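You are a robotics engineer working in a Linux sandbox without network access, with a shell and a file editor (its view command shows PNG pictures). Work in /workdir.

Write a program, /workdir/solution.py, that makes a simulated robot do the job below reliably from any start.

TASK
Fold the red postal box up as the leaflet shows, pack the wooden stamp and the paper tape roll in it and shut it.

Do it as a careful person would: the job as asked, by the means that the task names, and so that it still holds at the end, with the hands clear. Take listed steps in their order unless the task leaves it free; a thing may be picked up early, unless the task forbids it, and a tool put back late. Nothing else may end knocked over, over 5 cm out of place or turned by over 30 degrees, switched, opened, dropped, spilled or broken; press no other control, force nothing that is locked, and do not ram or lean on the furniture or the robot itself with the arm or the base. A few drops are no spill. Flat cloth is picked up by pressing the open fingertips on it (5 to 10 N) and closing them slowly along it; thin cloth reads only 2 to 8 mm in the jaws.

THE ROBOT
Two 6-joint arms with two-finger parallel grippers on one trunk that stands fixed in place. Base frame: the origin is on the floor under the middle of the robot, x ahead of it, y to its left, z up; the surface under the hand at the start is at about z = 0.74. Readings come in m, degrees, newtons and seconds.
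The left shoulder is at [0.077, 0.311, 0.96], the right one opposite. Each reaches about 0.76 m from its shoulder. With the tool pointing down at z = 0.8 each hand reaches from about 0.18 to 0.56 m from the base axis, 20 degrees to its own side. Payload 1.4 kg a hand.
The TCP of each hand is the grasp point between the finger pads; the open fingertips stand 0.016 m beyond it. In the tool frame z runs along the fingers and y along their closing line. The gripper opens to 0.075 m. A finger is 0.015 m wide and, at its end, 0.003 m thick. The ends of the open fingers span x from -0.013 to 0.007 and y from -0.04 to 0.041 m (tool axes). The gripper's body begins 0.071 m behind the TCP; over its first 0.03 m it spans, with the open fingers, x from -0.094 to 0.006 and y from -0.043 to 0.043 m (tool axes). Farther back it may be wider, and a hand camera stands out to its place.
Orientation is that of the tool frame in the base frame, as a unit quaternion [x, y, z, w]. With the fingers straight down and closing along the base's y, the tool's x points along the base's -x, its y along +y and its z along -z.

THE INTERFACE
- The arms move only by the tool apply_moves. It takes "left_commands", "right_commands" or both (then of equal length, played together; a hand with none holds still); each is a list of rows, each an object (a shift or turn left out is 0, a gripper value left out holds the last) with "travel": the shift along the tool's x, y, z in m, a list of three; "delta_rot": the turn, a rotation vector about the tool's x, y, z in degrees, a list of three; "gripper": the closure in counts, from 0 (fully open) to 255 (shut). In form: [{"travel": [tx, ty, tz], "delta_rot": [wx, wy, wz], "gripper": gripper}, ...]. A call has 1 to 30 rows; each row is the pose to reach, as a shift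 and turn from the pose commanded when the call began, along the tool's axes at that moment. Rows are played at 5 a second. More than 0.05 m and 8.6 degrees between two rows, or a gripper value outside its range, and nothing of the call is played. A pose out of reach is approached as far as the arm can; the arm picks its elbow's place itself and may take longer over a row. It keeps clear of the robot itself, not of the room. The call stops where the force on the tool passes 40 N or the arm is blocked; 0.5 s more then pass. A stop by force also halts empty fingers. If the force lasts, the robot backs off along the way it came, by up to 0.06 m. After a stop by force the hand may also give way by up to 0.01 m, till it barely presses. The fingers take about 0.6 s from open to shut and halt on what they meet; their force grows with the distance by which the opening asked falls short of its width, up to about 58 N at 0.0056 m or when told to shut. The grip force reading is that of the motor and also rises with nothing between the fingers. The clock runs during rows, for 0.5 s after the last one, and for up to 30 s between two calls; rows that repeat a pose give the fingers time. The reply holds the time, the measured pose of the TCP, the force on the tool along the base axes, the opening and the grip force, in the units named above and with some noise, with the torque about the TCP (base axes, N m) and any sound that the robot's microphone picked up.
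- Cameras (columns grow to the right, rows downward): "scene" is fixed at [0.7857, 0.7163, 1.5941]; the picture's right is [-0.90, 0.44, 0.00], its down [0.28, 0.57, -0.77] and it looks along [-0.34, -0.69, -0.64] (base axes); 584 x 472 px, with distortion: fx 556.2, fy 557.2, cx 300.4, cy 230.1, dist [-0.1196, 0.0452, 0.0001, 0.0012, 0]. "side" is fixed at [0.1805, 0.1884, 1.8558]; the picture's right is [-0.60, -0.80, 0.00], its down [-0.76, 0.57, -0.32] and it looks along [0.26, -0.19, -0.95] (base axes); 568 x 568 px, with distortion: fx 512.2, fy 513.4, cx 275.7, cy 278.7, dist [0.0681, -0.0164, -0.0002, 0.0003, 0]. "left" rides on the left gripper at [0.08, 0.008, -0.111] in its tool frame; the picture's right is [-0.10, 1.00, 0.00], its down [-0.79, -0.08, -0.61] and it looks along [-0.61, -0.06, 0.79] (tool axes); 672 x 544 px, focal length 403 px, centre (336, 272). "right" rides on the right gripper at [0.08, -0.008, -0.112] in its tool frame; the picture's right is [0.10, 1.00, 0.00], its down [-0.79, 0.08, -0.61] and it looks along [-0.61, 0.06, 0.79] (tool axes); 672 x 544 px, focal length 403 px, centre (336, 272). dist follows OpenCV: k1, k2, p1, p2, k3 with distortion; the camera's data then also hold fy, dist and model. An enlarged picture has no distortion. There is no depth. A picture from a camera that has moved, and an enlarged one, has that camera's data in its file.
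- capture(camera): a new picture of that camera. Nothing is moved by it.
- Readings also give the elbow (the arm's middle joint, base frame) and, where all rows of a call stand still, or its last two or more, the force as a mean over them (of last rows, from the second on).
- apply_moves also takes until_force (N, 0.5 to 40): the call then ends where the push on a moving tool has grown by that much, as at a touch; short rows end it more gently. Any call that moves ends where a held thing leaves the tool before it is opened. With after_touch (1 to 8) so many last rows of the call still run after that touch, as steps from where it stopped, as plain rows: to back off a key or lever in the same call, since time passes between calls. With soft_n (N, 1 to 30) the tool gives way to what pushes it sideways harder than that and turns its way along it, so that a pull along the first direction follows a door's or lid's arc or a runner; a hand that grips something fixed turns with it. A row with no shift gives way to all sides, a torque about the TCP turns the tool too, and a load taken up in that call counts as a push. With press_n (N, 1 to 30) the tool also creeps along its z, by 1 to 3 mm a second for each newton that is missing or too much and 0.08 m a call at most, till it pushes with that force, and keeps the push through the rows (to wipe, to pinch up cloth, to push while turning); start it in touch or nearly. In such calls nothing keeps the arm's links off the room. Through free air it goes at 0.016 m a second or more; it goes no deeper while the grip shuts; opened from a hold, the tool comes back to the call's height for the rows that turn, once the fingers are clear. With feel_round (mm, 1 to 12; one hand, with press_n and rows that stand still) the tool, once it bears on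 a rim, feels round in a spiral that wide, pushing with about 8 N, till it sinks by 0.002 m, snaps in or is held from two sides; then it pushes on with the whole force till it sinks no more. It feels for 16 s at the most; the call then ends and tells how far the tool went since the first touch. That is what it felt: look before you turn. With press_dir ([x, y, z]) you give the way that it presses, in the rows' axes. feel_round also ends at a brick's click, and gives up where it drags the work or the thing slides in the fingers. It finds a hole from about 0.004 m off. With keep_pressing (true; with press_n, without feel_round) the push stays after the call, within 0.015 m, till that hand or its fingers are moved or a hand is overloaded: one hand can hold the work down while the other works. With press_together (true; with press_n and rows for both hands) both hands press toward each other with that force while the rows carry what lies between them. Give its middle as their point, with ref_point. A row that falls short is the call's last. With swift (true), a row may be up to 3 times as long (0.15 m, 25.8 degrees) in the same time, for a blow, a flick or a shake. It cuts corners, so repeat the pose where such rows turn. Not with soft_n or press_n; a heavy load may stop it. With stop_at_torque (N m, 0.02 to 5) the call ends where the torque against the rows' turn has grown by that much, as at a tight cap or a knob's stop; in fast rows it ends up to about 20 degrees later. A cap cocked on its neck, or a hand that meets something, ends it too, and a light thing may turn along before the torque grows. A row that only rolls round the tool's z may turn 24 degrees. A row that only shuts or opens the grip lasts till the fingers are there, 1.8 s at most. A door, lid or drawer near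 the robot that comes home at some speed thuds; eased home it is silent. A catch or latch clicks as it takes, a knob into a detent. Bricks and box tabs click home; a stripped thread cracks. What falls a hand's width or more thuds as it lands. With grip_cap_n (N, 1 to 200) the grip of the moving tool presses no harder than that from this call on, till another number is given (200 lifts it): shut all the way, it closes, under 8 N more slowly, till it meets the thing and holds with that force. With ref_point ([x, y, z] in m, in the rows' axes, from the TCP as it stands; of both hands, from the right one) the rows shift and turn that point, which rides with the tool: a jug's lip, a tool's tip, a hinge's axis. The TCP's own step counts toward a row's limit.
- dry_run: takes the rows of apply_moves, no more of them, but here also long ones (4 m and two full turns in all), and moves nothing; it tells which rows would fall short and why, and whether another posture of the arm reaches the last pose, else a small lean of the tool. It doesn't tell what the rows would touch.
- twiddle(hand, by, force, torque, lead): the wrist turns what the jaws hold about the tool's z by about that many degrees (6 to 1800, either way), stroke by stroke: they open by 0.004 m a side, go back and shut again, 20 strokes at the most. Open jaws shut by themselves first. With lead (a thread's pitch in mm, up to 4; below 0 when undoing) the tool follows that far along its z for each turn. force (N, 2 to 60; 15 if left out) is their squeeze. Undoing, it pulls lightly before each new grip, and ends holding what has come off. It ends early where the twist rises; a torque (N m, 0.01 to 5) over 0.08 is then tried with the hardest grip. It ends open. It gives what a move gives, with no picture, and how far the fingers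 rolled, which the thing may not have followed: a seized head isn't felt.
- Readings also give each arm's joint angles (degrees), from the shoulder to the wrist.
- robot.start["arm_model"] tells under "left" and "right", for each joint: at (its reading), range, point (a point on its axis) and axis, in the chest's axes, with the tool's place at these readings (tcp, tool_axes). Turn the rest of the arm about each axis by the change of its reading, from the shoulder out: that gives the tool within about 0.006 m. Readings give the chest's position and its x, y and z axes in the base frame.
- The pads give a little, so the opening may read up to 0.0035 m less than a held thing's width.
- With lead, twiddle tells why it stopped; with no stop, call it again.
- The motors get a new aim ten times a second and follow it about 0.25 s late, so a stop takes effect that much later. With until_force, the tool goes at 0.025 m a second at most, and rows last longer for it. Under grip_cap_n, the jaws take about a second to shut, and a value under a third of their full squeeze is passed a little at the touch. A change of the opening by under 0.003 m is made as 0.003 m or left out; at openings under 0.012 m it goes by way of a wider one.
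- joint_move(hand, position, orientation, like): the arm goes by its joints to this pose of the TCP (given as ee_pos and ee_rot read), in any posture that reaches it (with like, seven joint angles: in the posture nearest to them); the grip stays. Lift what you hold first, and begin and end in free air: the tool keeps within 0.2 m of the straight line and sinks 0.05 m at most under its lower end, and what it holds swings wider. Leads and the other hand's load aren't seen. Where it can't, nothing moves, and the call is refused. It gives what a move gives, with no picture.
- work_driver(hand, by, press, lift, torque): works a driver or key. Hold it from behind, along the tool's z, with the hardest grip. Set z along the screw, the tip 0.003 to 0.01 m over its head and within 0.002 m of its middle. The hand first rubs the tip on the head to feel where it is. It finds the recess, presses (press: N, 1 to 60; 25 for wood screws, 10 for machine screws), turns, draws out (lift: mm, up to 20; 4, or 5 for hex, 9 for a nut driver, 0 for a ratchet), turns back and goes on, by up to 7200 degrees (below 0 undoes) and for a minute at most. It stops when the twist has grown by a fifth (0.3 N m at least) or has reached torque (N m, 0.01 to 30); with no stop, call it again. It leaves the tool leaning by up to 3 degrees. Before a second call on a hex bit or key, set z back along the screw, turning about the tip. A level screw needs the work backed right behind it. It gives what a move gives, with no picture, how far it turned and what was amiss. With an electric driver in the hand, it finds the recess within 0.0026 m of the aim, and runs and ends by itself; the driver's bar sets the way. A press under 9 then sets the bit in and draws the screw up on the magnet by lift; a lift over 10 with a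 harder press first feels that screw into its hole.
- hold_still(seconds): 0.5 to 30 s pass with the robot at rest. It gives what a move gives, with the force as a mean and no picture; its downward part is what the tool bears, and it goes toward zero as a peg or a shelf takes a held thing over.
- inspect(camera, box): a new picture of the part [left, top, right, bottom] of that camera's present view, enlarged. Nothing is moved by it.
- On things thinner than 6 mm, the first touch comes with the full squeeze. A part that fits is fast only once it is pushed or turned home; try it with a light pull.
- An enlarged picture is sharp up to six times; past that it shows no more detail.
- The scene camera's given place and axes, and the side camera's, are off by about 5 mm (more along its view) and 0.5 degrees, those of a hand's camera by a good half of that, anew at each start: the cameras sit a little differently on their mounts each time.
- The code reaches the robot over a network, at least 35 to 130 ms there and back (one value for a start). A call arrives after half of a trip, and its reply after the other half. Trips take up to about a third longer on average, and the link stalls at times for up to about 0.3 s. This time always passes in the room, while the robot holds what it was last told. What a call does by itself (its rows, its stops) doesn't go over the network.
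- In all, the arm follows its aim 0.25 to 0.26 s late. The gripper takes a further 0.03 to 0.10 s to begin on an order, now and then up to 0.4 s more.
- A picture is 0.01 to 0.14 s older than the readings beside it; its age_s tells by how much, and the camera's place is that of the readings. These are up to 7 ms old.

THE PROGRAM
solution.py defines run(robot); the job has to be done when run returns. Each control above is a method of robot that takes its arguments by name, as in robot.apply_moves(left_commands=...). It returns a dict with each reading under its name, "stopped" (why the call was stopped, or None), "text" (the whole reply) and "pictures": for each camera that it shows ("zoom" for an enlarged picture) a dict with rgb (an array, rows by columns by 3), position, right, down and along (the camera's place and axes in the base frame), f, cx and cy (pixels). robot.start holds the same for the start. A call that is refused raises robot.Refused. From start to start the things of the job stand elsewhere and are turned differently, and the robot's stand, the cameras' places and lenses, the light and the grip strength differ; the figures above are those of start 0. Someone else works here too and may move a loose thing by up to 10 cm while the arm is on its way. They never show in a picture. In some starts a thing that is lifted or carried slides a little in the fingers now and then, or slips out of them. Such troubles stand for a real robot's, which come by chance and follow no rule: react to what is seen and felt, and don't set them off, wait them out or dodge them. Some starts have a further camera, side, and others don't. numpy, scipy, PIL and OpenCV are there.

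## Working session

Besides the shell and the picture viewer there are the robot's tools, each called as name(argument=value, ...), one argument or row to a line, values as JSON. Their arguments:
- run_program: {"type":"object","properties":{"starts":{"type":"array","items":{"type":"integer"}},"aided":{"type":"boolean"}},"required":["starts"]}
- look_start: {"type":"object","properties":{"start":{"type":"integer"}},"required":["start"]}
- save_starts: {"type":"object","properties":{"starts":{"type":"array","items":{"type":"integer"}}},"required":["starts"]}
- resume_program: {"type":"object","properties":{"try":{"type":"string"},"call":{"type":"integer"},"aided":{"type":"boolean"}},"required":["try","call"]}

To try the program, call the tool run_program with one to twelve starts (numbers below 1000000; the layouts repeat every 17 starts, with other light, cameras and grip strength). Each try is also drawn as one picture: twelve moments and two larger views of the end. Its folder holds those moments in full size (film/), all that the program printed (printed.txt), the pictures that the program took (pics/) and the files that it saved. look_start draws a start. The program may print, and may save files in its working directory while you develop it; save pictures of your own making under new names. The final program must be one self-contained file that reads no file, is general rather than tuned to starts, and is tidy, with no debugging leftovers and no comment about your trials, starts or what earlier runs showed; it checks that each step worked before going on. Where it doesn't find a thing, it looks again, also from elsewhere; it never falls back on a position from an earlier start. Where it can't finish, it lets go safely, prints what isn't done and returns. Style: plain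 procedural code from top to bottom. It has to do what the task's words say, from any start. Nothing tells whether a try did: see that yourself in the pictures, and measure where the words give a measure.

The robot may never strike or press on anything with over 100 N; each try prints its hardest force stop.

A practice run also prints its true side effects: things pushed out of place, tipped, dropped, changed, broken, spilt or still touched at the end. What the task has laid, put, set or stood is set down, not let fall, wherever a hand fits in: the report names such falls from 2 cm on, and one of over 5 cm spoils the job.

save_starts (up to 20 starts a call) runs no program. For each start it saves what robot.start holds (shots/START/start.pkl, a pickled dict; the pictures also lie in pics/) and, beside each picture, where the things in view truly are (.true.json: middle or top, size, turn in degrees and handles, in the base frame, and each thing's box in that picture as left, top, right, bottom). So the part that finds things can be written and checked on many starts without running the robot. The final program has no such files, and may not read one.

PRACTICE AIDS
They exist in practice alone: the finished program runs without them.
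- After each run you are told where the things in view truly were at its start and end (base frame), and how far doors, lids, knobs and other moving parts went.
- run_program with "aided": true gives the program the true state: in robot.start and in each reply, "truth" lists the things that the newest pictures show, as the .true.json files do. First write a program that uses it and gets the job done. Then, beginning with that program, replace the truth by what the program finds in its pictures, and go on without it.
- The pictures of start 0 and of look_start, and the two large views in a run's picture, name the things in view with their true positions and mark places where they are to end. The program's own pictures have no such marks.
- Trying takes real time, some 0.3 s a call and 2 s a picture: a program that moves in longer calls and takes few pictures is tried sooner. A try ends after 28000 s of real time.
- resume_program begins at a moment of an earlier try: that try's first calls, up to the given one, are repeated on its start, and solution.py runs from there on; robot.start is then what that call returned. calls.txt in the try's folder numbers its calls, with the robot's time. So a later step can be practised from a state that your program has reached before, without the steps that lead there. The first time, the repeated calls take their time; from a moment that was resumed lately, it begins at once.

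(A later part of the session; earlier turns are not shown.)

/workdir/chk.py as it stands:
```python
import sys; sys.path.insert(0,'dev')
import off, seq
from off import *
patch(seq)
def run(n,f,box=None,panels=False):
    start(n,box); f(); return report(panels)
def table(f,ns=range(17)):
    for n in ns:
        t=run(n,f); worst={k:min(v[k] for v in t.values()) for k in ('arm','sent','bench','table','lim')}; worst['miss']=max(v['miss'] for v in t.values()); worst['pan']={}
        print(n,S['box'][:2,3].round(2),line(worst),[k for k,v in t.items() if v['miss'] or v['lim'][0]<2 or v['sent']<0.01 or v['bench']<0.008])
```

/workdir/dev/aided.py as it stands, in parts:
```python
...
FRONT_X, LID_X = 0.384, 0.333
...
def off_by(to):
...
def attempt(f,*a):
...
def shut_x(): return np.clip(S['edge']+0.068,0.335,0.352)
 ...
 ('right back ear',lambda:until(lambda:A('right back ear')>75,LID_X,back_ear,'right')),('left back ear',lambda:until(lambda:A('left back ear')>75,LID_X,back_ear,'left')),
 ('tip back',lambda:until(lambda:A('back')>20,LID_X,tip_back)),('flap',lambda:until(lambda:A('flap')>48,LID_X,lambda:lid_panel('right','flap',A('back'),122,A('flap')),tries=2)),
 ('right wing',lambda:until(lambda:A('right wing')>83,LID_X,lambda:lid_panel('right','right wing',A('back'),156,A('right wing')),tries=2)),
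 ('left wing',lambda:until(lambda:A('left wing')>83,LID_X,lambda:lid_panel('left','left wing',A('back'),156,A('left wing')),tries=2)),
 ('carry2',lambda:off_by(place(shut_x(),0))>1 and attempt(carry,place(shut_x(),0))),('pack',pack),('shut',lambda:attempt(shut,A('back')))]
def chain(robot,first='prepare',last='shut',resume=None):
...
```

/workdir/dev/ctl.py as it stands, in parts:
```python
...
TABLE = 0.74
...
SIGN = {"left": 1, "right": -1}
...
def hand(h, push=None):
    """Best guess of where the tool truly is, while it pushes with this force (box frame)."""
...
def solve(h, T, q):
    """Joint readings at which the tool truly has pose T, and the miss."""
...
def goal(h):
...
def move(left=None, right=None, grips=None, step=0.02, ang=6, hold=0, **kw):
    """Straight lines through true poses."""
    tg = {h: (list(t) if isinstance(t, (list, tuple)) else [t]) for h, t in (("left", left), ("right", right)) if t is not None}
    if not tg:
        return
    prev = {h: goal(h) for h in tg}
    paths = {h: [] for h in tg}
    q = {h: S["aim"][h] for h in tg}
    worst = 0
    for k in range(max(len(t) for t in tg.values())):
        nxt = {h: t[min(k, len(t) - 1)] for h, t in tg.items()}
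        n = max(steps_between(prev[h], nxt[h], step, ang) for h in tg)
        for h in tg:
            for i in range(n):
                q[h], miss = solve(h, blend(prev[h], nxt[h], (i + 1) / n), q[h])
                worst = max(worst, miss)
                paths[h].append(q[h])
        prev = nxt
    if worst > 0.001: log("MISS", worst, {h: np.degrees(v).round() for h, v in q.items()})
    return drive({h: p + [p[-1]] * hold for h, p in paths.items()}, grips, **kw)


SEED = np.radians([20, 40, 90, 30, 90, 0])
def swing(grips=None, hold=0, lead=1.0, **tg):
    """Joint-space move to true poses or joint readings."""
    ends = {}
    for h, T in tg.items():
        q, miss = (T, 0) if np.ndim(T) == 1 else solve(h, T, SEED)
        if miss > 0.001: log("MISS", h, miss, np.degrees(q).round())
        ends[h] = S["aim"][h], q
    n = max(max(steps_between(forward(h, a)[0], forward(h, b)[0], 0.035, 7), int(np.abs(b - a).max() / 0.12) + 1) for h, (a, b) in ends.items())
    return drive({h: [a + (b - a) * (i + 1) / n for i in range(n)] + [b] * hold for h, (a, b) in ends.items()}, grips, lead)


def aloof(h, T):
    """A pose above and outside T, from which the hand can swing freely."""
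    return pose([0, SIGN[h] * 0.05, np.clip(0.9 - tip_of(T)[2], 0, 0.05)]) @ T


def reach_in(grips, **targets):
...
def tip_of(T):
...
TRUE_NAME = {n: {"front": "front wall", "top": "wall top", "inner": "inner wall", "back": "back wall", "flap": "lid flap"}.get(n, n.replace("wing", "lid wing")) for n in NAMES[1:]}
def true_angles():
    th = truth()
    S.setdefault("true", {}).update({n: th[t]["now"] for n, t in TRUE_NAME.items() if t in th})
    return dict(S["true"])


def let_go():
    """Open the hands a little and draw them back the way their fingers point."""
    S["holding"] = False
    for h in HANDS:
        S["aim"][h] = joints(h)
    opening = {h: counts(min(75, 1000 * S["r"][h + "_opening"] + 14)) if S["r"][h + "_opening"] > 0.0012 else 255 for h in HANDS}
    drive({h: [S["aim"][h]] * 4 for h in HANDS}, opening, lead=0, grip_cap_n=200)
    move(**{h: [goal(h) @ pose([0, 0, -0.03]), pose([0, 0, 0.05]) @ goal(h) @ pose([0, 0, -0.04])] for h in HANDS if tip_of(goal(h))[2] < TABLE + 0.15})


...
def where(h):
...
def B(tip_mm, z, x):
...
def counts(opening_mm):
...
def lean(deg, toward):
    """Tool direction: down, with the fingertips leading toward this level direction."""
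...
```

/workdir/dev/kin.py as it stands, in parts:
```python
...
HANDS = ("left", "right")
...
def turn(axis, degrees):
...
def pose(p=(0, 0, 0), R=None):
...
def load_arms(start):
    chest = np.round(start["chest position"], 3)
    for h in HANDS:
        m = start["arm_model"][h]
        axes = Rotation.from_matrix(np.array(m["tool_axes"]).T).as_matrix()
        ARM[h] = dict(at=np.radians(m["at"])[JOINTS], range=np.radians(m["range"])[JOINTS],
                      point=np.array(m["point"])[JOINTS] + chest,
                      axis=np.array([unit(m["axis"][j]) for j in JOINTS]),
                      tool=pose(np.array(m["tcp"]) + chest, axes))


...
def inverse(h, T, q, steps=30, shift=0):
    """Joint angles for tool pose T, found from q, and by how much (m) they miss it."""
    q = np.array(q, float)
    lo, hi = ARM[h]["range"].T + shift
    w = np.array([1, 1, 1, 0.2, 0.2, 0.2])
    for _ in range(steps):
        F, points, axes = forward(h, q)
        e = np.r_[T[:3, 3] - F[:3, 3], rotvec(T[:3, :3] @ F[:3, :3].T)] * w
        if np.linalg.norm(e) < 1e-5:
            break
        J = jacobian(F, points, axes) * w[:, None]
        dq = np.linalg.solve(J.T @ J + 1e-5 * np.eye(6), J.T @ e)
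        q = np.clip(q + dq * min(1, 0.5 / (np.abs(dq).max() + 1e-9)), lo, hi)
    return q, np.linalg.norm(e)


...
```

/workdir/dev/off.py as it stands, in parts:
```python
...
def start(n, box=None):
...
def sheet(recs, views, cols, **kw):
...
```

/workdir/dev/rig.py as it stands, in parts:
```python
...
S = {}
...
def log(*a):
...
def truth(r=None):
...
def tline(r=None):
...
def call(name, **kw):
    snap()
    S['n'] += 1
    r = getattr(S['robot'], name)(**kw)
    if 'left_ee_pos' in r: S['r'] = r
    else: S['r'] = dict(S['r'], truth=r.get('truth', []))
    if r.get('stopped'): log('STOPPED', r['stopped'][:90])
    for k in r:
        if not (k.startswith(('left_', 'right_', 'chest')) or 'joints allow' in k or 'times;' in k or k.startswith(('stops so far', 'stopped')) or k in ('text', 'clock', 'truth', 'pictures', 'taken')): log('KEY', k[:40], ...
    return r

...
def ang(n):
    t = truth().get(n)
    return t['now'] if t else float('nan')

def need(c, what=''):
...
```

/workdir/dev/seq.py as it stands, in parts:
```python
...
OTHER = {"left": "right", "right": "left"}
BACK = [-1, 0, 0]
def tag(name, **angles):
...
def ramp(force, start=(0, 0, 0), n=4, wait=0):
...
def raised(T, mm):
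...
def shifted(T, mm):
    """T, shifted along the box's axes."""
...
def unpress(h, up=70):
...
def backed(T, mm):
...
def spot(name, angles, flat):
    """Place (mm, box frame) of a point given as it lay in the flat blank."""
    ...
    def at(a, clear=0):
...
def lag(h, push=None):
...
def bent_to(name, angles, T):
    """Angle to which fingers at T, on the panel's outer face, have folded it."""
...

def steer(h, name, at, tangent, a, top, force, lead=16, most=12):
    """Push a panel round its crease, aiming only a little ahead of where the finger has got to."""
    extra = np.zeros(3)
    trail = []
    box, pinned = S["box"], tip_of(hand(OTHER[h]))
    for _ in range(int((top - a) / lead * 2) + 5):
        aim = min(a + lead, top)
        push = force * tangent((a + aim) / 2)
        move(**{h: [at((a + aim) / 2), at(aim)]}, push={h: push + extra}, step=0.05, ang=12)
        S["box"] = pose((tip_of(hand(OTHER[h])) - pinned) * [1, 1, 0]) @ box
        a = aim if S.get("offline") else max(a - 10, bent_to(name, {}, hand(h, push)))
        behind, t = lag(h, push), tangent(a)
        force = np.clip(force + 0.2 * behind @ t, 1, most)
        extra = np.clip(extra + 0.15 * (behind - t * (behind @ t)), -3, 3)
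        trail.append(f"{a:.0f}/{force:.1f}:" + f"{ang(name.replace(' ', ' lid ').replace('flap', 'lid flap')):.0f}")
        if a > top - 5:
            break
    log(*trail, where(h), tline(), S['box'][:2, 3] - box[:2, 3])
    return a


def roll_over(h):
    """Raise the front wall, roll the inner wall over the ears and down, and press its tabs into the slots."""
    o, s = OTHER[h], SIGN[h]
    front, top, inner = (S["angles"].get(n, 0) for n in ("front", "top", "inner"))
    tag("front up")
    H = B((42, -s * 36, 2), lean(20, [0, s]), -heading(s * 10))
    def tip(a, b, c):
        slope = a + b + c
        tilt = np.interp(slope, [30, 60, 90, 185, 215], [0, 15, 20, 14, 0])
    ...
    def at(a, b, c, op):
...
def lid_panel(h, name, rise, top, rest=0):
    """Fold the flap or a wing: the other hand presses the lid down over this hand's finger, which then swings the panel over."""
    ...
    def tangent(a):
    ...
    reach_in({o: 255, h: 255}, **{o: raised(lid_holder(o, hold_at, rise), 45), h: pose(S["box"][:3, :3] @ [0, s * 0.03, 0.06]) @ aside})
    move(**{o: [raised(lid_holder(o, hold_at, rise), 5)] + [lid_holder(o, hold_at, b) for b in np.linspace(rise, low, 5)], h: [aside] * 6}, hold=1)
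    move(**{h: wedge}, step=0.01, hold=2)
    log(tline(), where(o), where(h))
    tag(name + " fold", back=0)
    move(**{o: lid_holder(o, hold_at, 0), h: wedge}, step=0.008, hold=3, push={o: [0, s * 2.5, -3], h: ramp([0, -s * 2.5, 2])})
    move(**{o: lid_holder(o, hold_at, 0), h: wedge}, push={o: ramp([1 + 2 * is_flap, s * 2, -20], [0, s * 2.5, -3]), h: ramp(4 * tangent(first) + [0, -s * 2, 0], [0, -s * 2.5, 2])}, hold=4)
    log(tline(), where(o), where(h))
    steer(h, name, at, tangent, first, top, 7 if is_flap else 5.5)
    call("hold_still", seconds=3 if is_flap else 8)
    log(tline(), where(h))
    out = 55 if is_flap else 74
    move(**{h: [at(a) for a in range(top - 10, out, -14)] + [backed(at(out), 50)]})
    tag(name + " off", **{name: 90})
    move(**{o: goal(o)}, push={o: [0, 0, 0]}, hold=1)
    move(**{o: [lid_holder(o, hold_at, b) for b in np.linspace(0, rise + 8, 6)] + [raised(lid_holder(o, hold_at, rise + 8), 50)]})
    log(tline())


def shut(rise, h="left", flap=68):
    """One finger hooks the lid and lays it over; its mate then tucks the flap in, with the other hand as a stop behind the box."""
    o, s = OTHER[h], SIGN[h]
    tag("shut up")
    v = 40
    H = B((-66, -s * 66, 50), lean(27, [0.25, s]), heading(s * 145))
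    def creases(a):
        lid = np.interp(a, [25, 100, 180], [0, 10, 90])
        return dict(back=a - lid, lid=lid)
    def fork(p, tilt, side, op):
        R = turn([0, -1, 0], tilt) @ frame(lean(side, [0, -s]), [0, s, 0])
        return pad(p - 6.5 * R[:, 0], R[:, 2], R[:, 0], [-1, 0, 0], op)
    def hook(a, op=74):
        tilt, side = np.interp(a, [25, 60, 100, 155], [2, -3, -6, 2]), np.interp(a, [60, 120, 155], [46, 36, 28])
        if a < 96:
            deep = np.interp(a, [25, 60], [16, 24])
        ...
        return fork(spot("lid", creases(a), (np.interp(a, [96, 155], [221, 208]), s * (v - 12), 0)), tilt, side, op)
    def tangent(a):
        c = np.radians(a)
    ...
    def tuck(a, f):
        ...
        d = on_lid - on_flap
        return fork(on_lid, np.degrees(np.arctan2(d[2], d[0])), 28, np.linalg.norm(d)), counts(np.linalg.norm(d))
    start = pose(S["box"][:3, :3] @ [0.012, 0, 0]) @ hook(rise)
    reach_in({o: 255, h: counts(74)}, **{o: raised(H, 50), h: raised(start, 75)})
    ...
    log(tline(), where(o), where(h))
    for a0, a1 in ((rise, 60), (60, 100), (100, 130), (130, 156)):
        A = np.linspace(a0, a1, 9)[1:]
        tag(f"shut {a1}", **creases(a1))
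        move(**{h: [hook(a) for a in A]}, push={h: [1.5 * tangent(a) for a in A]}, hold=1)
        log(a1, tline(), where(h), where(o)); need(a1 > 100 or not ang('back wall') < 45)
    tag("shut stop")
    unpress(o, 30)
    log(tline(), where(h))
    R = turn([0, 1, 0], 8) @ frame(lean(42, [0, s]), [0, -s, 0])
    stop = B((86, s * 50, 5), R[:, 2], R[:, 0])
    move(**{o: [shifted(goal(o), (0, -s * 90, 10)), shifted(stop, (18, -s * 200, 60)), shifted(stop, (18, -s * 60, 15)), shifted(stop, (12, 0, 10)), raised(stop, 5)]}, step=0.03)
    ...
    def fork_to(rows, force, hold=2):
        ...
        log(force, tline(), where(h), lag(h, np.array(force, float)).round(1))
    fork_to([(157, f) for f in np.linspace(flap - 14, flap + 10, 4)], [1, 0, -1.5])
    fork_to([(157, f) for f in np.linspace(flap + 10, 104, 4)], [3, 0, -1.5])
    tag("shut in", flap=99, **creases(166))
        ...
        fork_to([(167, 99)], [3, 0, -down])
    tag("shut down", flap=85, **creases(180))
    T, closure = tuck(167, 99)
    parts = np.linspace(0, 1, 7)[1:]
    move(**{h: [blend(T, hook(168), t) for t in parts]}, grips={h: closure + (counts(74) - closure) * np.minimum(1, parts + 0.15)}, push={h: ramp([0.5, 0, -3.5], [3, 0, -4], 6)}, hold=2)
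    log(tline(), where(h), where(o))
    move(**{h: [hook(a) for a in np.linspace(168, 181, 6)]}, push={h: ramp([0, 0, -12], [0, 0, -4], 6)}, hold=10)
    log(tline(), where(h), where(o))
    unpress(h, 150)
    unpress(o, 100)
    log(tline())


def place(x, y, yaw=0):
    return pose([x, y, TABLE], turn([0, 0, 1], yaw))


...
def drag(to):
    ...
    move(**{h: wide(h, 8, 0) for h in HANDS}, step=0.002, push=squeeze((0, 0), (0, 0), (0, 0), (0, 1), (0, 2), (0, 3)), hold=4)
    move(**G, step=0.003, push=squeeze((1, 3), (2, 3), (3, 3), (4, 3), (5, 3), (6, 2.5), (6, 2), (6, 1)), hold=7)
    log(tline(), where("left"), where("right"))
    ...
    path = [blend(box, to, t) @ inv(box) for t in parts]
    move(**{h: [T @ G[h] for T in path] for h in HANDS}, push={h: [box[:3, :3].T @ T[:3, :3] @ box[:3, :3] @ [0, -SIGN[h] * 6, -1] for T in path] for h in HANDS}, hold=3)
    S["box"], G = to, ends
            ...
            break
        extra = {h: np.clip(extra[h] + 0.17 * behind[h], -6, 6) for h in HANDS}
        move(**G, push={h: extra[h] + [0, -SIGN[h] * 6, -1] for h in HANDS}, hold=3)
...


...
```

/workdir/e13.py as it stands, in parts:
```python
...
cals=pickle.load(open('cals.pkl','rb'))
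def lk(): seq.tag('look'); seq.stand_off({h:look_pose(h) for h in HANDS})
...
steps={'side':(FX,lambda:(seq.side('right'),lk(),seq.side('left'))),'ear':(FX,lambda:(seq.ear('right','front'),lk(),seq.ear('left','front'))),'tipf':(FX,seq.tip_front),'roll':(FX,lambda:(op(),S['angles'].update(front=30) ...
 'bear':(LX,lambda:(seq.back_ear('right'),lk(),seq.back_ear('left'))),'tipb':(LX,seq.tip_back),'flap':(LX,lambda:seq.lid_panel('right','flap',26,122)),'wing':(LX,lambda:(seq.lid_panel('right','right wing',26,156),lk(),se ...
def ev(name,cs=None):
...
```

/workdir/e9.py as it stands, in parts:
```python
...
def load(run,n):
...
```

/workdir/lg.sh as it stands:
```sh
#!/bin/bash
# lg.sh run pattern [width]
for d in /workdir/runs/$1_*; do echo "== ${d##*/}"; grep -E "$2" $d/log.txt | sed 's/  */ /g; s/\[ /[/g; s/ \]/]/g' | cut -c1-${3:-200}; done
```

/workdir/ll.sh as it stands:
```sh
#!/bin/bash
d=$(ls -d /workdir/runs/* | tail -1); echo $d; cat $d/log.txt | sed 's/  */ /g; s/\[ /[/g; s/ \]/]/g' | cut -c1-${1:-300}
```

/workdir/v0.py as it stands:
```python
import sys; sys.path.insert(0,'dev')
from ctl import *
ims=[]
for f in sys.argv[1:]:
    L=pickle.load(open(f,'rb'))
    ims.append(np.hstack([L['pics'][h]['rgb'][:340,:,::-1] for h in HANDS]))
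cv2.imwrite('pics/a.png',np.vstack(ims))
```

```bash
cd /workdir/dev; python3 - <<'E'
s=open('rig.py').read()
s=s.replace('''    if r.get('stopped'): log(''','''    for t in r.get('truth', []):
        if 'now' in t: S.setdefault('now', {})[t['name'].replace('red postal box ', '')] = t['now']
    if r.get('stopped'): log(''')
s=s.replace('''    t = truth().get(n)
    return t['now'] if t else float('nan')''','''    return S.get('now', {}).get(n, float('nan'))''')
open('rig.py','w').write(s)
s=open('ctl.py').read()
s=s.replace('''    th = truth()
    S.setdefault("true", {}).update({n: th[t]["now"] for n, t in TRUE_NAME.items() if t in th})''','''    th = S.get("now", {})
    S.setdefault("true", {}).update({n: th[t] for n, t in TRUE_NAME.items() if t in th})''')
s=s.replace('''    if worst > 0.001: log("MISS", worst, {h: np.degrees(v).round() for h, v in q.items()})
''','''    if worst > 0.001: log("MISS", worst, {h: np.degrees(v).round() for h, v in q.items()})
    need(worst < 0.006, "a pose is out of reach")
''')
s=s.replace('''        if miss > 0.001: log("MISS", h, miss, np.degrees(q).round())
''','''        if miss > 0.001: log("MISS", h, miss, np.degrees(q).round())
        need(miss < 0.006, "a pose is out of reach")
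''')
s=s.replace('''    return pose([0, SIGN[h] * 0.05, np.clip(0.9 - tip_of(T)[2], 0, 0.05)]) @ T
''','''    for back in (0, 0.015, 0.03, 0.05):
        A = pose([-back, SIGN[h] * 0.05, np.clip(0.9 - tip_of(T)[2], 0, 0.05)]) @ T
        if solve(h, A, SEED)[0][2] > 0.45:
            break
    return A
''')
s=s.replace('''    move(**{h: [goal(h) @ pose([0, 0, -0.03]), pose([0, 0, 0.05]) @ goal(h) @ pose([0, 0, -0.04])] for h in HANDS if tip_of(goal(h))[2] < TABLE + 0.15})''','''    move(**{h: [goal(h) @ pose([0, 0, -0.03]), pose([0, 0, 0.04]) @ goal(h) @ pose([0, 0, -0.06])] for h in HANDS if tip_of(goal(h))[2] < TABLE + 0.15})''')
open('ctl.py','w').write(s)
s=open('kin.py').read()
s=s.replace('''                      tool=pose(np.array(m["tcp"]) + chest, axes))
''','''                      tool=pose(np.array(m["tcp"]) + chest, axes))
''')
s=s.replace('''    w = np.array([1, 1, 1, 0.2, 0.2, 0.2])
''','''    lo[2] = max(lo[2], 0.2)
    w = np.array([1, 1, 1, 0.2, 0.2, 0.2])
''')
open('kin.py','w').write(s)
s=open('seq.py').read()
a=s.index('def steer'); b=s.index('def roll_over')
s=s[:a]+'''def steer(h, name, at, tangent, a, top, force):
    """Push a panel round its crease, aiming only a little ahead of where the finger has got to."""
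    extra, usual = np.zeros(3), force
    trail = []
    box, pinned = S["box"], tip_of(hand(OTHER[h]))
    for _ in range(22):
        aim = a + np.interp(top - a, [25, 45], [8, 16])
        push = force * tangent((a + aim) / 2)
        move(**{h: [at((a + aim) / 2), at(aim)]}, push={h: push + extra}, step=0.05, ang=12)
        S["box"] = pose((tip_of(hand(OTHER[h])) - pinned) * [1, 1, 0]) @ box
        last, a = a, aim if S.get("offline") else max(a - 10, bent_to(name, {}, hand(h, push)))
        behind, t = lag(h, push), tangent(a)
        force = np.clip(force + 0.2 * behind @ t, 1, usual + (1 if a > last + 7 else 5))
        extra = np.clip(extra + 0.15 * (behind - t * (behind @ t)), -3, 3)
        trail.append(f"{a:.0f}/{force:.1f}:" + f"{ang(name.replace(' ', ' lid ').replace('flap', 'lid flap')):.0f}")
        if a > top:
            break
    log(*trail, where(h), tline(), S['box'][:2, 3] - box[:2, 3])
    return a, force


'''+s[b:]
s=s.replace('''    steer(h, name, at, tangent, first, top, 7 if is_flap else 5.5)
    call("hold_still", seconds=3 if is_flap else 8)
    log(tline(), where(h))
    out = 55 if is_flap else 74
    move(**{h: [at(a) for a in range(top - 10, out, -14)] + [backed(at(out), 50)]})''','''    a, force = steer(h, name, at, tangent, first, top, 7 if is_flap else 5.5)
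    if not is_flap:
        move(**{h: at(min(a, top + 8))}, push={h: 0.75 * force * tangent(a)})
        call("hold_still", seconds=8)
    log(tline(), where(h))
    out = 46 if is_flap else 74
    move(**{h: [at(a) for a in range(top - 10, out, -14)] + [backed(at(out), 50)]})''')
s=s.replace("0.17 * behind[h]","0.12 * behind[h]").replace("[0, -SIGN[h] * 6, -1]","[0, -SIGN[h] * 6, -1.6]").replace("(6, 2), (6, 1)), hold=7","(6, 2), (6, 1.6)), hold=7")
s=s.replace('def shut(rise, h="left", flap=68):','def shut(h="left"):').replace('''    tag("shut up")
''','''    rise, flap = S["angles"]["back"], S["angles"]["flap"]
    tag("shut up")
''')
s=s.replace('''    start = pose(S["box"][:3, :3] @ [0.012, 0, 0]) @ hook(rise)''','''    start = shifted(hook(rise), (12 + max(0, 39 * np.cos(np.radians(rise + flap))), 0, 0))''')
s=s.replace('''    fork_to([(157, f) for f in np.linspace(flap - 14, flap + 10, 4)], [1, 0, -1.5])
    fork_to([(157, f) for f in np.linspace(flap + 10, 104, 4)], [3, 0, -1.5])''','''    fork_to([(157, f) for f in np.linspace(min(flap, 70) - 14, 78, 5)], [1.5, 0, -1.5])
    fork_to([(157, f) for f in np.linspace(78, 104, 4)], [3, 0, -1.5])''')
open('seq.py','w').write(s)
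s=open('aided.py').read()
s=s.replace("A('flap')>48,LID_X,lambda:lid_panel('right','flap',A('back'),122,A('flap'))","A('flap')>44,LID_X,lambda:lid_panel('right','flap',A('back'),90+10*(A('flap')>20),A('flap'))").replace("156,A(","148,A(").replace("attempt(shut,A('back'))","attempt(shut)")
open('aided.py','w').write(s)
E
cd ..; sed -i "s/'flap',26,122/'flap',26,90/; s/26,156/26,148/g; s/lambda:seq.shut(25))/lambda:(S['angles'].update(back=25,flap=52),seq.shut()))/" e13.py; python3 e13.py 0.384 flap wing shut
cat > solution.py <<'E'
import sys; sys.path.insert(0,'/workdir/dev')
from aided import *
def run(robot):
    chain(robot,'flap','shut',resume='auto')
E
grep -n "def begin" -A 12 dev/rig.py | head -20; ./lg.sh 053 'LOOK tip_back' 60; ls runs | tail -8; cat runs/047*/calls.txt | head -3
```

```text
shut  shut tuck              miss   0 lim  28l3 arm  22/  9 bench  82 table  18 
34:def begin(robot, resume=None):
35-    S['robot'] = robot
36-    if resume:
37-        d = glob.glob(f'/workdir/runs/{resume[0]:03d}_*')[0]
38-        st = pickle.load(open(f'{d}/st/{resume[1]}.pkl', 'rb'))
39-        S.update(st['S']); ARM.update(st['ARM'])
40-        S['r'] = robot.start
41-        if 'left_ee_pos' not in robot.start: S['r'] = dict(st['S']['r'], truth=robot.start.get('truth', []))
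42-        os.makedirs('st', exist_ok=True)
43-        return
44-    r = robot.start
45-    load_arms(r)
46-    S.update(r=r, n=0, heard='', holding=False, adrift=False, cmd={h: read_pose(r, h) for h in HANDS}, grip={h: 0 for h in HANDS}, start={k: v for k, v in r.items()})
== 053_start16
[251] LOOK tip_back t 495.6 1792
== 053_start18
[253] LOOK tip_back t 503.2 1749
== 053_start21
[228] LOOK tip_back t 463.5 1653
== 053_start26
[224] LOOK tip_back t 469.3 1624
== 053_start29
[251] LOOK tip_back t 494 1732
== 053_start31
[246] LOOK tip_back t 505.6 1742
052_start29
052_start31
053_start16
053_start18
053_start21
053_start26
053_start29
053_start31
1 2.0 s apply_moves
2 5.7 s apply_moves
3 5.8 s capture
```

```bash
cd /workdir; python3 - <<'E'
s=open('dev/rig.py').read()
s=s.replace('''        d = glob.glob(f'/workdir/runs/{resume[0]:03d}_*')[0]
        st = pickle.load(open(f'{d}/st/{resume[1]}.pkl', 'rb'))
''','''        k = re.search(r'start(\\d+)', os.getcwd()).group(1)
        for d in sorted(glob.glob(f'/workdir/runs/*_start{k}'))[::-1]:
            if int(d.split('/')[-1][:3]) not in resume or os.path.samefile(d, '.'): continue
            ns = [l.split()[0] for l in open(d + '/calls.txt') if abs(float(l.split()[1]) - robot.start['clock']) < 0.06 and os.path.exists(f'{d}/st/{l.split()[0]}.pkl')]
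            if ns: break
        st = pickle.load(open(f'{d}/st/{ns[-1]}.pkl', 'rb'))
''')
open('dev/rig.py','w').write(s)
E
sed -i "s/resume='auto'/resume=(53,)/" solution.py; sed -n 249,253p runs/053_start16/calls.txt
```

```text
249 495.6 s apply_moves
250 495.6 s capture
251 495.7 s capture
252 500.3 s apply_moves
253 501.7 s apply_moves
```

resume_program(
  try="053_start16",
  call=251,
  aided=true,
)

```text
start 16: the program ran to its end; ended at 734 s after 140 calls; force stops 0; side effects: none; picture: runs/054_start16/film.png
truly, at the start (base frame, m): red postal box middle [0.377, -0.122, 0.741], turned -127.0 degrees; wooden stamp middle [0.347, 0.123, 0.749], turned 2.0 degrees; red postal box inside top [0.379, -0.123, 0.743], turned -127.0 degrees; paper tape roll middle [0.34, -0.365, 0.749], turned 88.0 degrees; red postal box inner wall middle [0.259, -0.034, 0.741], turned to 0.0 degrees (shut 90.0, open 0.0); red postal box wall top middle [0.28, -0.051, 0.741], turned to -0.0 degrees (shut 90.0, open 0.0); red postal box front wall middle [0.302, -0.067, 0.741], turned to -0.0 degrees (shut 90.0, open 0.0); red postal box left front ear middle [0.364, 0.019, 0.741], turned to -0.0 degrees (shut 90.0, open 0.0); red postal box right back ear middle [0.389, -0.262, 0.741], turned to 0.0 degrees (shut 90.0, open 0.0); red postal box right side middle [0.314, -0.207, 0.741], turned to -0.0 degrees (shut 90.0, open 0.0); red postal box right front ear middle [0.238, -0.151, 0.741], turned to -0.0 degrees (shut 90.0, open 0.0); red postal box left side middle [0.44, -0.037, 0.741], turned to -0.0 degrees (shut 90.0, open 0.0); red postal box right lid wing middle [0.469, -0.308, 0.741], turned to 0.0 degrees (shut 90.0, open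 0.0); red postal box back wall middle [0.452, -0.178, 0.741], turned to -0.0 degrees (shut 90.0, open 0.0); red postal box lid middle [0.523, -0.23, 0.741], turned to 0.0 degrees (shut 90.0, open 0.0); red postal box left back ear middle [0.514, -0.093, 0.741], turned to 0.0 degrees (shut 90.0, open 0.0)
truly, at the end (base frame, m): red postal box middle [0.301, 0.012, 0.741], turned -84.0 degrees; wooden stamp middle [0.306, 0.043, 0.752], turned -39.0 degrees; red postal box inside top [0.302, 0.012, 0.743], turned -84.0 degrees; paper tape roll middle [0.307, -0.023, 0.752], turned 149.0 degrees; red postal box left lid wing middle [0.295, 0.089, 0.781], turned to 87.6 degrees (shut 90.0, open 0.0); red postal box right lid wing middle [0.312, -0.063, 0.781], turned to 94.7 degrees (shut 90.0, open 0.0); red postal box left side middle [0.292, 0.093, 0.766], turned to 89.3 degrees (shut 90.0, open 0.0); red postal box right side middle [0.309, -0.07, 0.766], turned to 89.3 degrees (shut 90.0, open 0.0); red postal box left back ear middle [0.361, 0.073, 0.766], turned to 89.3 degrees (shut 90.0, open 0.0); red postal box lid middle [0.309, 0.012, 0.799], turned to 85.0 degrees (shut 90.0, open 0.0); red postal box right back ear middle [0.372, -0.036, 0.766], turned to 89.3 degrees (shut 90.0, open 0.0); red postal box right front ear middle [0.241, -0.048, 0.766], turned to 89.6 degrees (shut 90.0, open 0.0); red postal box left front ear middle [0.23, 0.057, 0.766], turned to 89.6 degrees (shut 90.0, open 0.0); red postal box back wall middle [0.371, 0.019, 0.766], turned to 86.6 degrees (shut 90.0, open 0.0); red postal box lid flap middle [0.244, 0.005, 0.789], turned to 91.5 degrees (shut 90.0, open 0.0); red postal box wall top middle [0.235, 0.005, 0.789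], turned to 91.2 degrees (shut 90.0, open 0.0)
truly, parts that move: red postal box inner wall turns from 90 (shut) to 0 (open) degrees: 0 at the start, 0 to 107.6 on the way, 88.5 at the end; red postal box wall top turns from 90 (shut) to 0 (open) degrees: -0 at the start, -0 to 98.4 on the way, 91.2 at the end; red postal box front wall turns from 90 (shut) to 0 (open) degrees: -0 at the start, -0.1 to 90.6 on the way, 89.4 at the end; red postal box left front ear turns from 90 (shut) to 0 (open) degrees: -0 at the start, -27.9 to 154.1 on the way, 89.6 at the end; red postal box right back ear turns from 90 (shut) to 0 (open) degrees: 0 at the start, -25.5 to 152.9 on the way, 89.3 at the end; red postal box right side turns from 90 (shut) to 0 (open) degrees: -0 at the start, -0.2 to 145.3 on the way, 89.3 at the end; red postal box right front ear turns from 90 (shut) to 0 (open) degrees: -0 at the start, -25.5 to 152.9 on the way, 89.6 at the end; red postal box left side turns from 90 (shut) to 0 (open) degrees: -0 at the start, -0.2 to 146.6 on the way, 89.3 at the end
```

```bash
cd /workdir; ./ll.sh 260
```

```text
/workdir/runs/054_start16
[251] STEP flap
[255] box=0.338,0.007,2,t18 backwall=27 l tip [195.1 22.5 21.6] lag [-1.1 0.5 -0.5] F [-4. 0.7 1.4] op 0.0 r tip [280.6 -52.6 7.3] lag [1.9 -0.9 1.] F [-5.8 -1.8 1.8] op 0.0
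[257] box=0.343,0.002,4,t26 Llidwing=2 lidflap=29 l tip [193.4 23.5 -1.6] lag [-4.6 1.5 -3.6] F [-5.5 2.4 19.9] op 0.0 r tip [284.4 -50.8 3.8] lag [5.7 0.8 -2.5] F [3.7 -1.4 -2.6] op 0.0
[261] 52/7.6:51 62/7.6:64 75/7.0:80 95/5.4:103 r tip [254.2 -53.5 17.7] lag [-6.4 -1.1 -4.9] F [5.6 -1.1 -2.6] op 0.0 lidflap=103 [-0.0001 -0.0001]
[261] r tip [254.2 -53.5 17.7] lag [-6.4 -1.1 -4.9] F [5.6 -1.1 -2.6] op 0.0
[264] box=0.336,0.002,4,t0 lidflap=50
[268] LOOK <lambda> t 524.6 45
[268] STEP right wing
[272] box=0.337,0.002,3,t9 l tip [180.7 21.6 32.1] lag [0. -0.4 0.2] F [-1.6 0.6 1.1] op 0.0 r tip [192.6 -103.5 2.1] lag [-2.9 -1.6 -3.9] F [-2.4 -0.7 0.9] op 0.0
[274] box=0.340,0.006,3,t24 Rlidwing=32 backwall=24 l tip [179.5 19.1 -0.6] lag [-5.5 -2.9 -2.6] F [-3.4 2.4 20.5] op 0.0 r tip [193.4 -96.4 3.6] lag [-2.2 5.5 -2.3] F [-3.8 -3.5 -1.3] op 0.0
[283] 58/4.0:50 85/3.4:70 92/4.3:75 97/5.4:78 105/6.2:83 120/6.2:102 136/5.4:121 147/5.1:136 156/4.9:148 r tip [193.6 -46.9 18.1] lag [0.7 -1.4 -0.7] F [-5. -6.9 2.4] op 0.0 Rlidwing=148 [-0.0001 -0.0003]
[285] Rlidwing=161 r tip [193.7 -44.1 12.1] lag [0.8 0.9 -6.2] F [2.1 -0.4 2.7] op 0.0
[288] box=0.334,0.006,3,t0 Rlidwing=95
[292] LOOK <lambda> t 566 114
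[292] STEP left wing
[296] box=0.335,0.006,3,t8 r tip [181.3 -21.7 34.2] lag [0.6 0.3 2.2] F [-2.2 -1.5 0.7] op 0.0 l tip [195.4 100.2 6.4] lag [-0.1 -1.7 0.4] F [-3.3 0.7 0.1] op 0.0
[298] box=0.338,0.005,3,t25 Llidwing=39 r tip [177.5 -18.2 -2.2] lag [-7.5 3.8 -4.2] F [-0.5 -0.7 20.7] op 0.0 l tip [197.6 94.2 8.5] lag [2. -7.7 2.6] F [-1.4 3.5 -2.2] op 0.0
[306] 57/4.2:49 79/4.0:66 94/5.2:74 101/6.1:80 117/6.1:96 132/5.6:115 142/5.4:127 155/4.7:145 l tip [190.9 48.7 17.9] lag [-2.1 0.7 -3.2] F [0.4 2.2 1.3] op 0.0 Llidwing=145 [-0.0002 0.0001]
[308] Llidwing=148 l tip [191.5 48. 16.6] lag [-1.4 2.6 -2.] F [-1.7 1.7 3.3] op 0.0
[311] box=0.331,0.005,3,t0 Llidwing=88
[315] LOOK <lambda> t 606.6 172
[315] STEP carry2
[315] STEP pack
[321] 0 42 l tip [38.2 223.4 1.8] lag [-2.6 0.5 -3.2] F [-1. 0.2 0.4] op 0.0 0.1
[321] ABORT grip
[321] FAILED shift_thing grip
[328] LOOK shift_thing left t 626.4 206
[328] {'name': 'wooden stamp', 'centre': [0.315, 0.255, 0.749], 'size': [0.054, 0.042, 0.018], 'yaw': -21.0, 'tilt': 0, 'foot_top_z': [0.74, 0.758]}
[334] 0 42 l tip [-8.6 252.3 -1.4] lag [-2.9 0.6 -6.4] F [0.5 -0.3 0.8] op 0.0418 16.7
[337] l tip [2.5 35.5 1.2] lag [-0.5 1.3 -6.7] F [0.4 0.1 0.9] op 0.0418
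[344] LOOK shift_thing left t 651.6 243
[344] {'name': 'wooden stamp', 'centre': [0.338, 0.036, 0.752], 'size': [0.054, 0.042, 0.018], 'yaw': -42.0, 'tilt': 0, 'foot_top_z': [0.743, 0.761]}
[351] 0 44 r tip [-15.7 -369.6 2.8] lag [-2.5 -0.4 -2.2] F [-0.4 0.4 1.7] op 0.0432 16.1
[354] r tip [0.2 -37.2 5.] lag [-2.6 -1.1 -3.] F [-1.1 -1.7 2.7] op 0.0432
[361] LOOK shift_thing right t 678.6 282
[361] {'name': 'paper tape roll', 'centre': [0.336, -0.03, 0.752], 'size': [0.044, 0.044, 0.018], 'yaw': 146.0, 'tilt': 0, 'foot_top_z': [0.743, 0.761]}
[362] STEP shut
[366] r tip [-70.1 -67.2 48.2] lag [-4.1 -1.2 -1.8] F [0.3 -0.9 14.1] op 0.0 l tip [217.6 9.5 59.7] lag [2.6 0. -1.2] F [0.1 0.2 1.7] op 0.0745
[367] 60 lid=5 backwall=55 l tip [123.1 12.5 137.5] lag [-0.5 -1.9 4.] F [3.9 -0.3 0.3] op 0.0749 r tip [-70.1 -67.2 48.2] lag [-4.1 -1.2 -1.8] F [-1.7 -0.5 14.1] op 0.0
[368] 100 box=0.330,0.006,3,t0 lid=9 Rbackear=90 l tip [13.8 22. 159.5] lag [-2.6 -1. 0.6] F [2.2 0. 0.] op 0.0749 r tip [-70.1 -67.1 48.2] lag [-4.1 -1.1 -1.8] F [-0.3 -1.1 13.6] op 0.0
[369] 130 box=0.330,0.006,4,t0 lid=37 l tip [-28. 21.7 129.3] lag [0.6 -0.9 0.6] F [3.4 -1.1 1.3] op 0.0745 r tip [-70. -67.1 48.2] lag [-4. -1.1 -1.8] F [-1.6 -0.7 14.2] op 0.0
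[370] 156 lid=65 Lbackear=90 l tip [-51.4 23.6 86.3] lag [-1. 1.4 -3.] F [0.5 0.5 2.5] op 0.0745 r tip [-70. -67.1 48.2] lag [-4. -1.1 -1.8] F [0.1 -1.5 13.4] op 0.0
[372] l tip [-51.6 23.8 86.2] lag [-1.2 1.5 -3.1] F [0.4 -0.6 1.7] op 0.0745
[375] box=0.329,0.006,4,t0 backwall=90 l tip [-52.2 23.8 85.8] lag [-1.8 1.5 -3.5] F [0.3 -0.2 1.6] op 0.0745 r tip [81.1 47.5 0.2] lag [-4.9 -2.5 -4.8] F [1.7 -0.8 15.3] op 0.0
[376] KEY left hand out of reach, approached as fa row 2 (row 2: the arm would meet the other arm; short by 0.008 m and 5.0 degrees)
[377] [1.5, 0, -1.5] box=0.328,0.006,4,t0 lidflap=66 lid=71 l tip [-45. 23.7 82.8] lag [-6.1 1.4 -2.7] F [0.4 -1.6 0.2] op 0.05 [6.4 -1.3 2.9]
[378] [3, 0, -1.5] lidflap=92 l tip [-41.3 23.9 80.3] lag [-7.1 1.6 -2.7] F [-1. -1.1 0.7] op 0.0407 [7.5 -1.4 2.9]
[379] [3, 0, -3] lidflap=100 lid=77 l tip [-41.4 23.2 61.7] lag [-1.9 0.9 -3.] F [-1.5 -0.7 2.8] op 0.0414 [2.2 -0.8 3.3]
[380] box=0.301,0.012,6,t0 lidflap=92 backwall=86 lid=79 l tip [-55.5 31.3 62.2] lag [1. 9.1 -9.2] F [-1.5 1.2 1.1] op 0.0734 r tip [81. 47.4 0.2] lag [-5. -2.6 -4.8] F [1.5 -1.2 13.8] op 0.0
[381] lid=85 l tip [-59.5 32.9 51.9] lag [0.1 10.6 1.] F [-0.4 5.3 28.1] op 0.0734 r tip [81.1 47.3 0.1] lag [-4.9 -2.7 -4.9] F [2.1 -0.4 13.5] op 0.0
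[385] 
[388] resync left [-1.4129 0.7248 -1.1958]
[389] resync right [2.7157 3.7189 0.1489]
[391] LOOK shut t 733.9 372
```

```bash
cd /workdir; ls runs/054_start16/film | head -20; python3 v0.py runs/054_start16/look_361.pkl runs/054_start16/look_391.pkl
```

```text
00_0s.png
01_26s.png
02_61s.png
03_87s.png
04_125s.png
05_162s.png
06_244s.png
07_304s.png
08_422s.png
09_525s.png
10_688s.png
11_734s.png
```

View /workdir/pics/a.png

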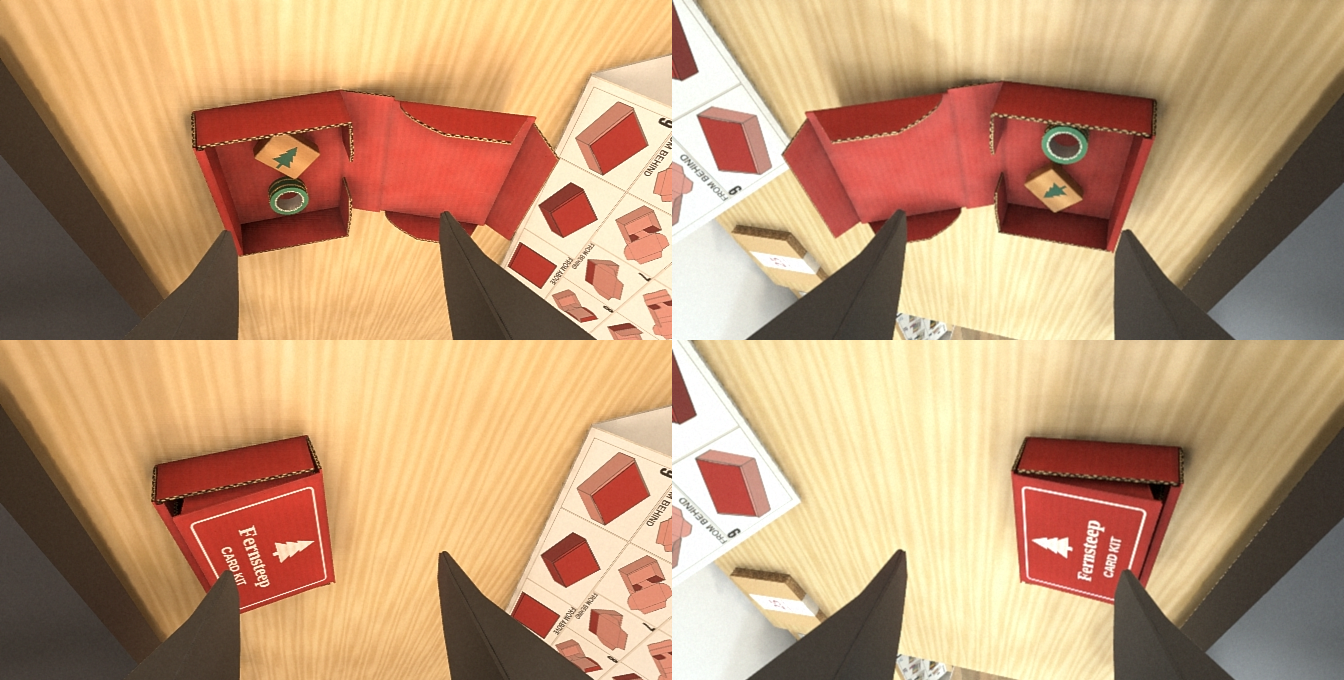

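```bash
cd /workdir; python3 - <<'E'
s=open('dev/seq.py').read()
a=s.index('    tag("shut down"'); b=s.index('    unpress(h, 150)')
s=s[:a]+'''    tag("shut down", flap=85, **creases(180))
    def thumb(a, tilt, op):
        return fork(spot("lid", creases(a), (208, s * (v - 12), 0)), tilt, 28, op)
    spans = np.linspace(42, 47, 6)
    move(**{h: [thumb(167, tilt, op) for tilt, op in zip(np.linspace(20, -8, 6), spans)]}, grips={h: [counts(op) for op in spans]}, push={h: ramp([0.5, 0, -3], [2, 0, -3], 6)}, ang=8, hold=1)
    log(tline(), where(h), where(o))
    move(**{h: [thumb(a, -8, 47) for a in np.linspace(168, 181, 8)]}, push={h: ramp([0, 0, -10], [0, 0, -3], 8)}, hold=10)
    log(tline(), where(h), where(o))
'''+s[b:]
open('dev/seq.py','w').write(s)
E
cat > e21.py <<'E'
from e13 import *
start(0,(0.335,0,0)); S['cal']=cals[0]; lk(); REC.clear(); steps['shut'][1]()
R=[r for r in REC if r['tag'] in('shut tuck','shut in','shut down')]
g=[gap(r['sent'],r['grip']) for r in R]; print((np.array(g)*1000).round())
r=R[int(np.argmin(g))]; r=dict(r,q=r['sent'])
sheet([r],[(0,10),(90,10),(0,85)],3,size=440,span=0.6)
E
python3 e21.py 0.384; python3 e13.py 0.384 shut
```

```text
[ 36.  28.  34.  39.  45.  49.  49.  49.  42.  43.  44.  46.  46.  46.
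  49.  51.  52.  54.  55.  55.  55.  59.  59.  57.  56.  49.  43.  43.
  42.  41.  39.  38.  38.  37.  37.  37.  37.  37.  37.  37.  37.  37.
  37.  37.  37.  37.  38.  38.  41.  44.  45.  50.  58.  68.  81.  94.
 109.  87.  87.  82.  85.  90.  94.  94.  95.]
shut  shut tuck              miss   0 lim  28l3 arm  22/  9 bench  82 table  18 
shut  shut down              miss   0 lim  23l4 arm  10/ 19 bench  72 table  18 
```

View /workdir/pics/a.png

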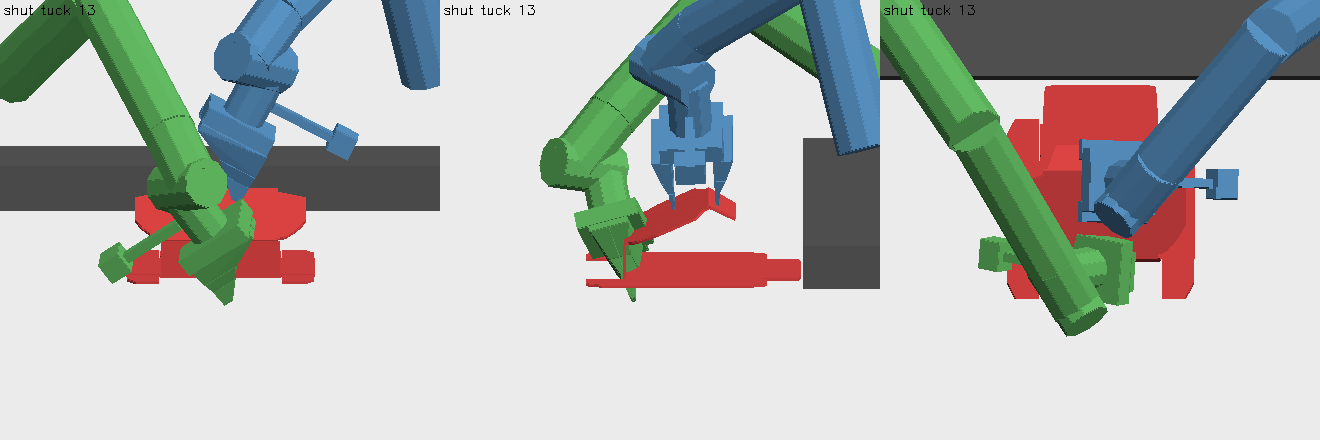

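```bash
cd /workdir; cat > e21.py <<'E'
from e13 import *
import inspect
src=inspect.getsource(seq.shut)
for v,ln,sd,ah in ((50,42,28,8),(36,42,28,8),(36,48,28,8),(36,42,35,8),(36,46,34,8),(40,46,34,4),(40,46,34,12)):
    t=src.replace('(86, s * 50, 5)',f'(86, s * {v}, 5)').replace('lean(42, [0, s])',f'lean({ln}, [0, s])').replace('28, np.linalg',f'{sd}, np.linalg').replace('tilt, 28, op',f'tilt, {sd}, op').replace('[46, 36, 28]',f'[46, 36, {sd}]').replace('turn([0, 1, 0], 8)',f'turn([0, 1, 0], {ah})')
    exec(t,seq.__dict__); print(v,ln,sd,ah); ev('shut',cals[::2])
E
python3 e21.py 0.384
```

```text
50 42 28 8
shut  shut tuck              miss   0 lim  28l3 arm  22/  9 bench  91 table  18 
shut  shut down              miss   0 lim  23l4 arm  10/ 19 bench  83 table  18 
36 42 28 8
shut  shut tuck              miss   0 lim  28l3 arm  28/ 19 bench  91 table  18 
shut  shut down              miss   0 lim  23l4 arm  22/ 24 bench  83 table  18 
36 48 28 8
shut  shut down              miss   0 lim  23l4 arm  28/ 24 bench  83 table   2 
36 42 35 8
36 46 34 8
40 46 34 4
shut  shut tuck              miss   0 lim  23l3 arm  20/ 20 bench  91 table   9 
shut  shut down              miss   0 lim  22l3 arm  18/ 17 bench  83 table   9 
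40 46 34 12
```

```bash
cd /workdir; python3 - <<'E'
s=open('dev/seq.py').read()
s=s.replace('(86, s * 50, 5)','(86, s * 36, 5)').replace('28, np.linalg','33, np.linalg').replace('tilt, 28, op','tilt, 33, op').replace('[46, 36, 28]','[46, 36, 33]')
s=s.replace('''    rise, flap = S["angles"]["back"], S["angles"]["flap"]
''','''    back, flap = S["angles"]["back"], S["angles"]["flap"]
    rise = back + S["angles"].get("lid", 0)
''')
s=s.replace('''        lid = np.interp(a, [25, 100, 180], [0, 10, 90])
        return dict(back=a - lid, lid=lid)''','''        upright = np.interp(a, [rise, min(max(100, rise + 30), max(150, rise + 3))], [back, 90])
        return dict(back=upright, lid=a - upright)''')
s=s.replace('''    for a0, a1 in ((rise, 60), (60, 100), (100, 130), (130, 156)):
        A = np.linspace(a0, a1, 9)[1:]
        tag(f"shut {a1}", **creases(a1))
        move(**{h: [hook(a) for a in A]}, push={h: [1.5 * tangent(a) for a in A]}, hold=1)
        log(a1, tline(), where(h), where(o)); need(a1 > 100 or not ang('back wall') < 45)
''','''    angles = np.arange(156, min(rise, 150), -4)[::-1]
    tag("shut over", **creases(156))
    move(**{h: [hook(a) for a in angles]}, push={h: [1.5 * tangent(a) for a in angles]}, hold=1)
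    log(tline(), where(h), where(o))
''')
s=s.replace('''def place(x, y, yaw=0):''','''def press_lid(h="left"):
    """Press home a lid whose flap is already in."""
    tag("press lid")
    def at(angles):
        return B(spot("lid", angles, (222, SIGN[h] * 8, 0)), lean(20, [0, -SIGN[h]]), BACK)
    reach_in({h: 255}, **{h: raised(at(S["angles"]), 35)})
    move(**{h: raised(at(S["angles"]), 4)})
    move(**{h: at(dict(back=90, lid=90))}, step=0.003, push={h: ramp([0, 0, -11], n=10)}, hold=14)
    log(tline(), where(h))
    unpress(h)


def place(x, y, yaw=0):''')
open('dev/seq.py','w').write(s)
s=open('dev/aided.py').read()
s=s.replace("('shut',lambda:attempt(shut))]","('shut',close)]").replace("STEPS=[","""def close():
    for _ in range(4):
        a=A('back')+A('lid')
        if a>175: return
        if a>160: attempt(press_lid); continue
        if off_by(place(shut_x(),0))>2 and a<110: attempt(carry,place(shut_x(),0))
        attempt(shut)
STEPS=[""")
open('dev/aided.py','w').write(s)
E
python3 e13.py 0.384 shut; cat > solution.py <<'E'
import sys; sys.path.insert(0,'/workdir/dev')
from aided import *
def run(robot):
    chain(robot)
E
```

```text
shut  shut down              miss   0 lim  19l3 arm  29/ 24 bench  63 table  18 
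```

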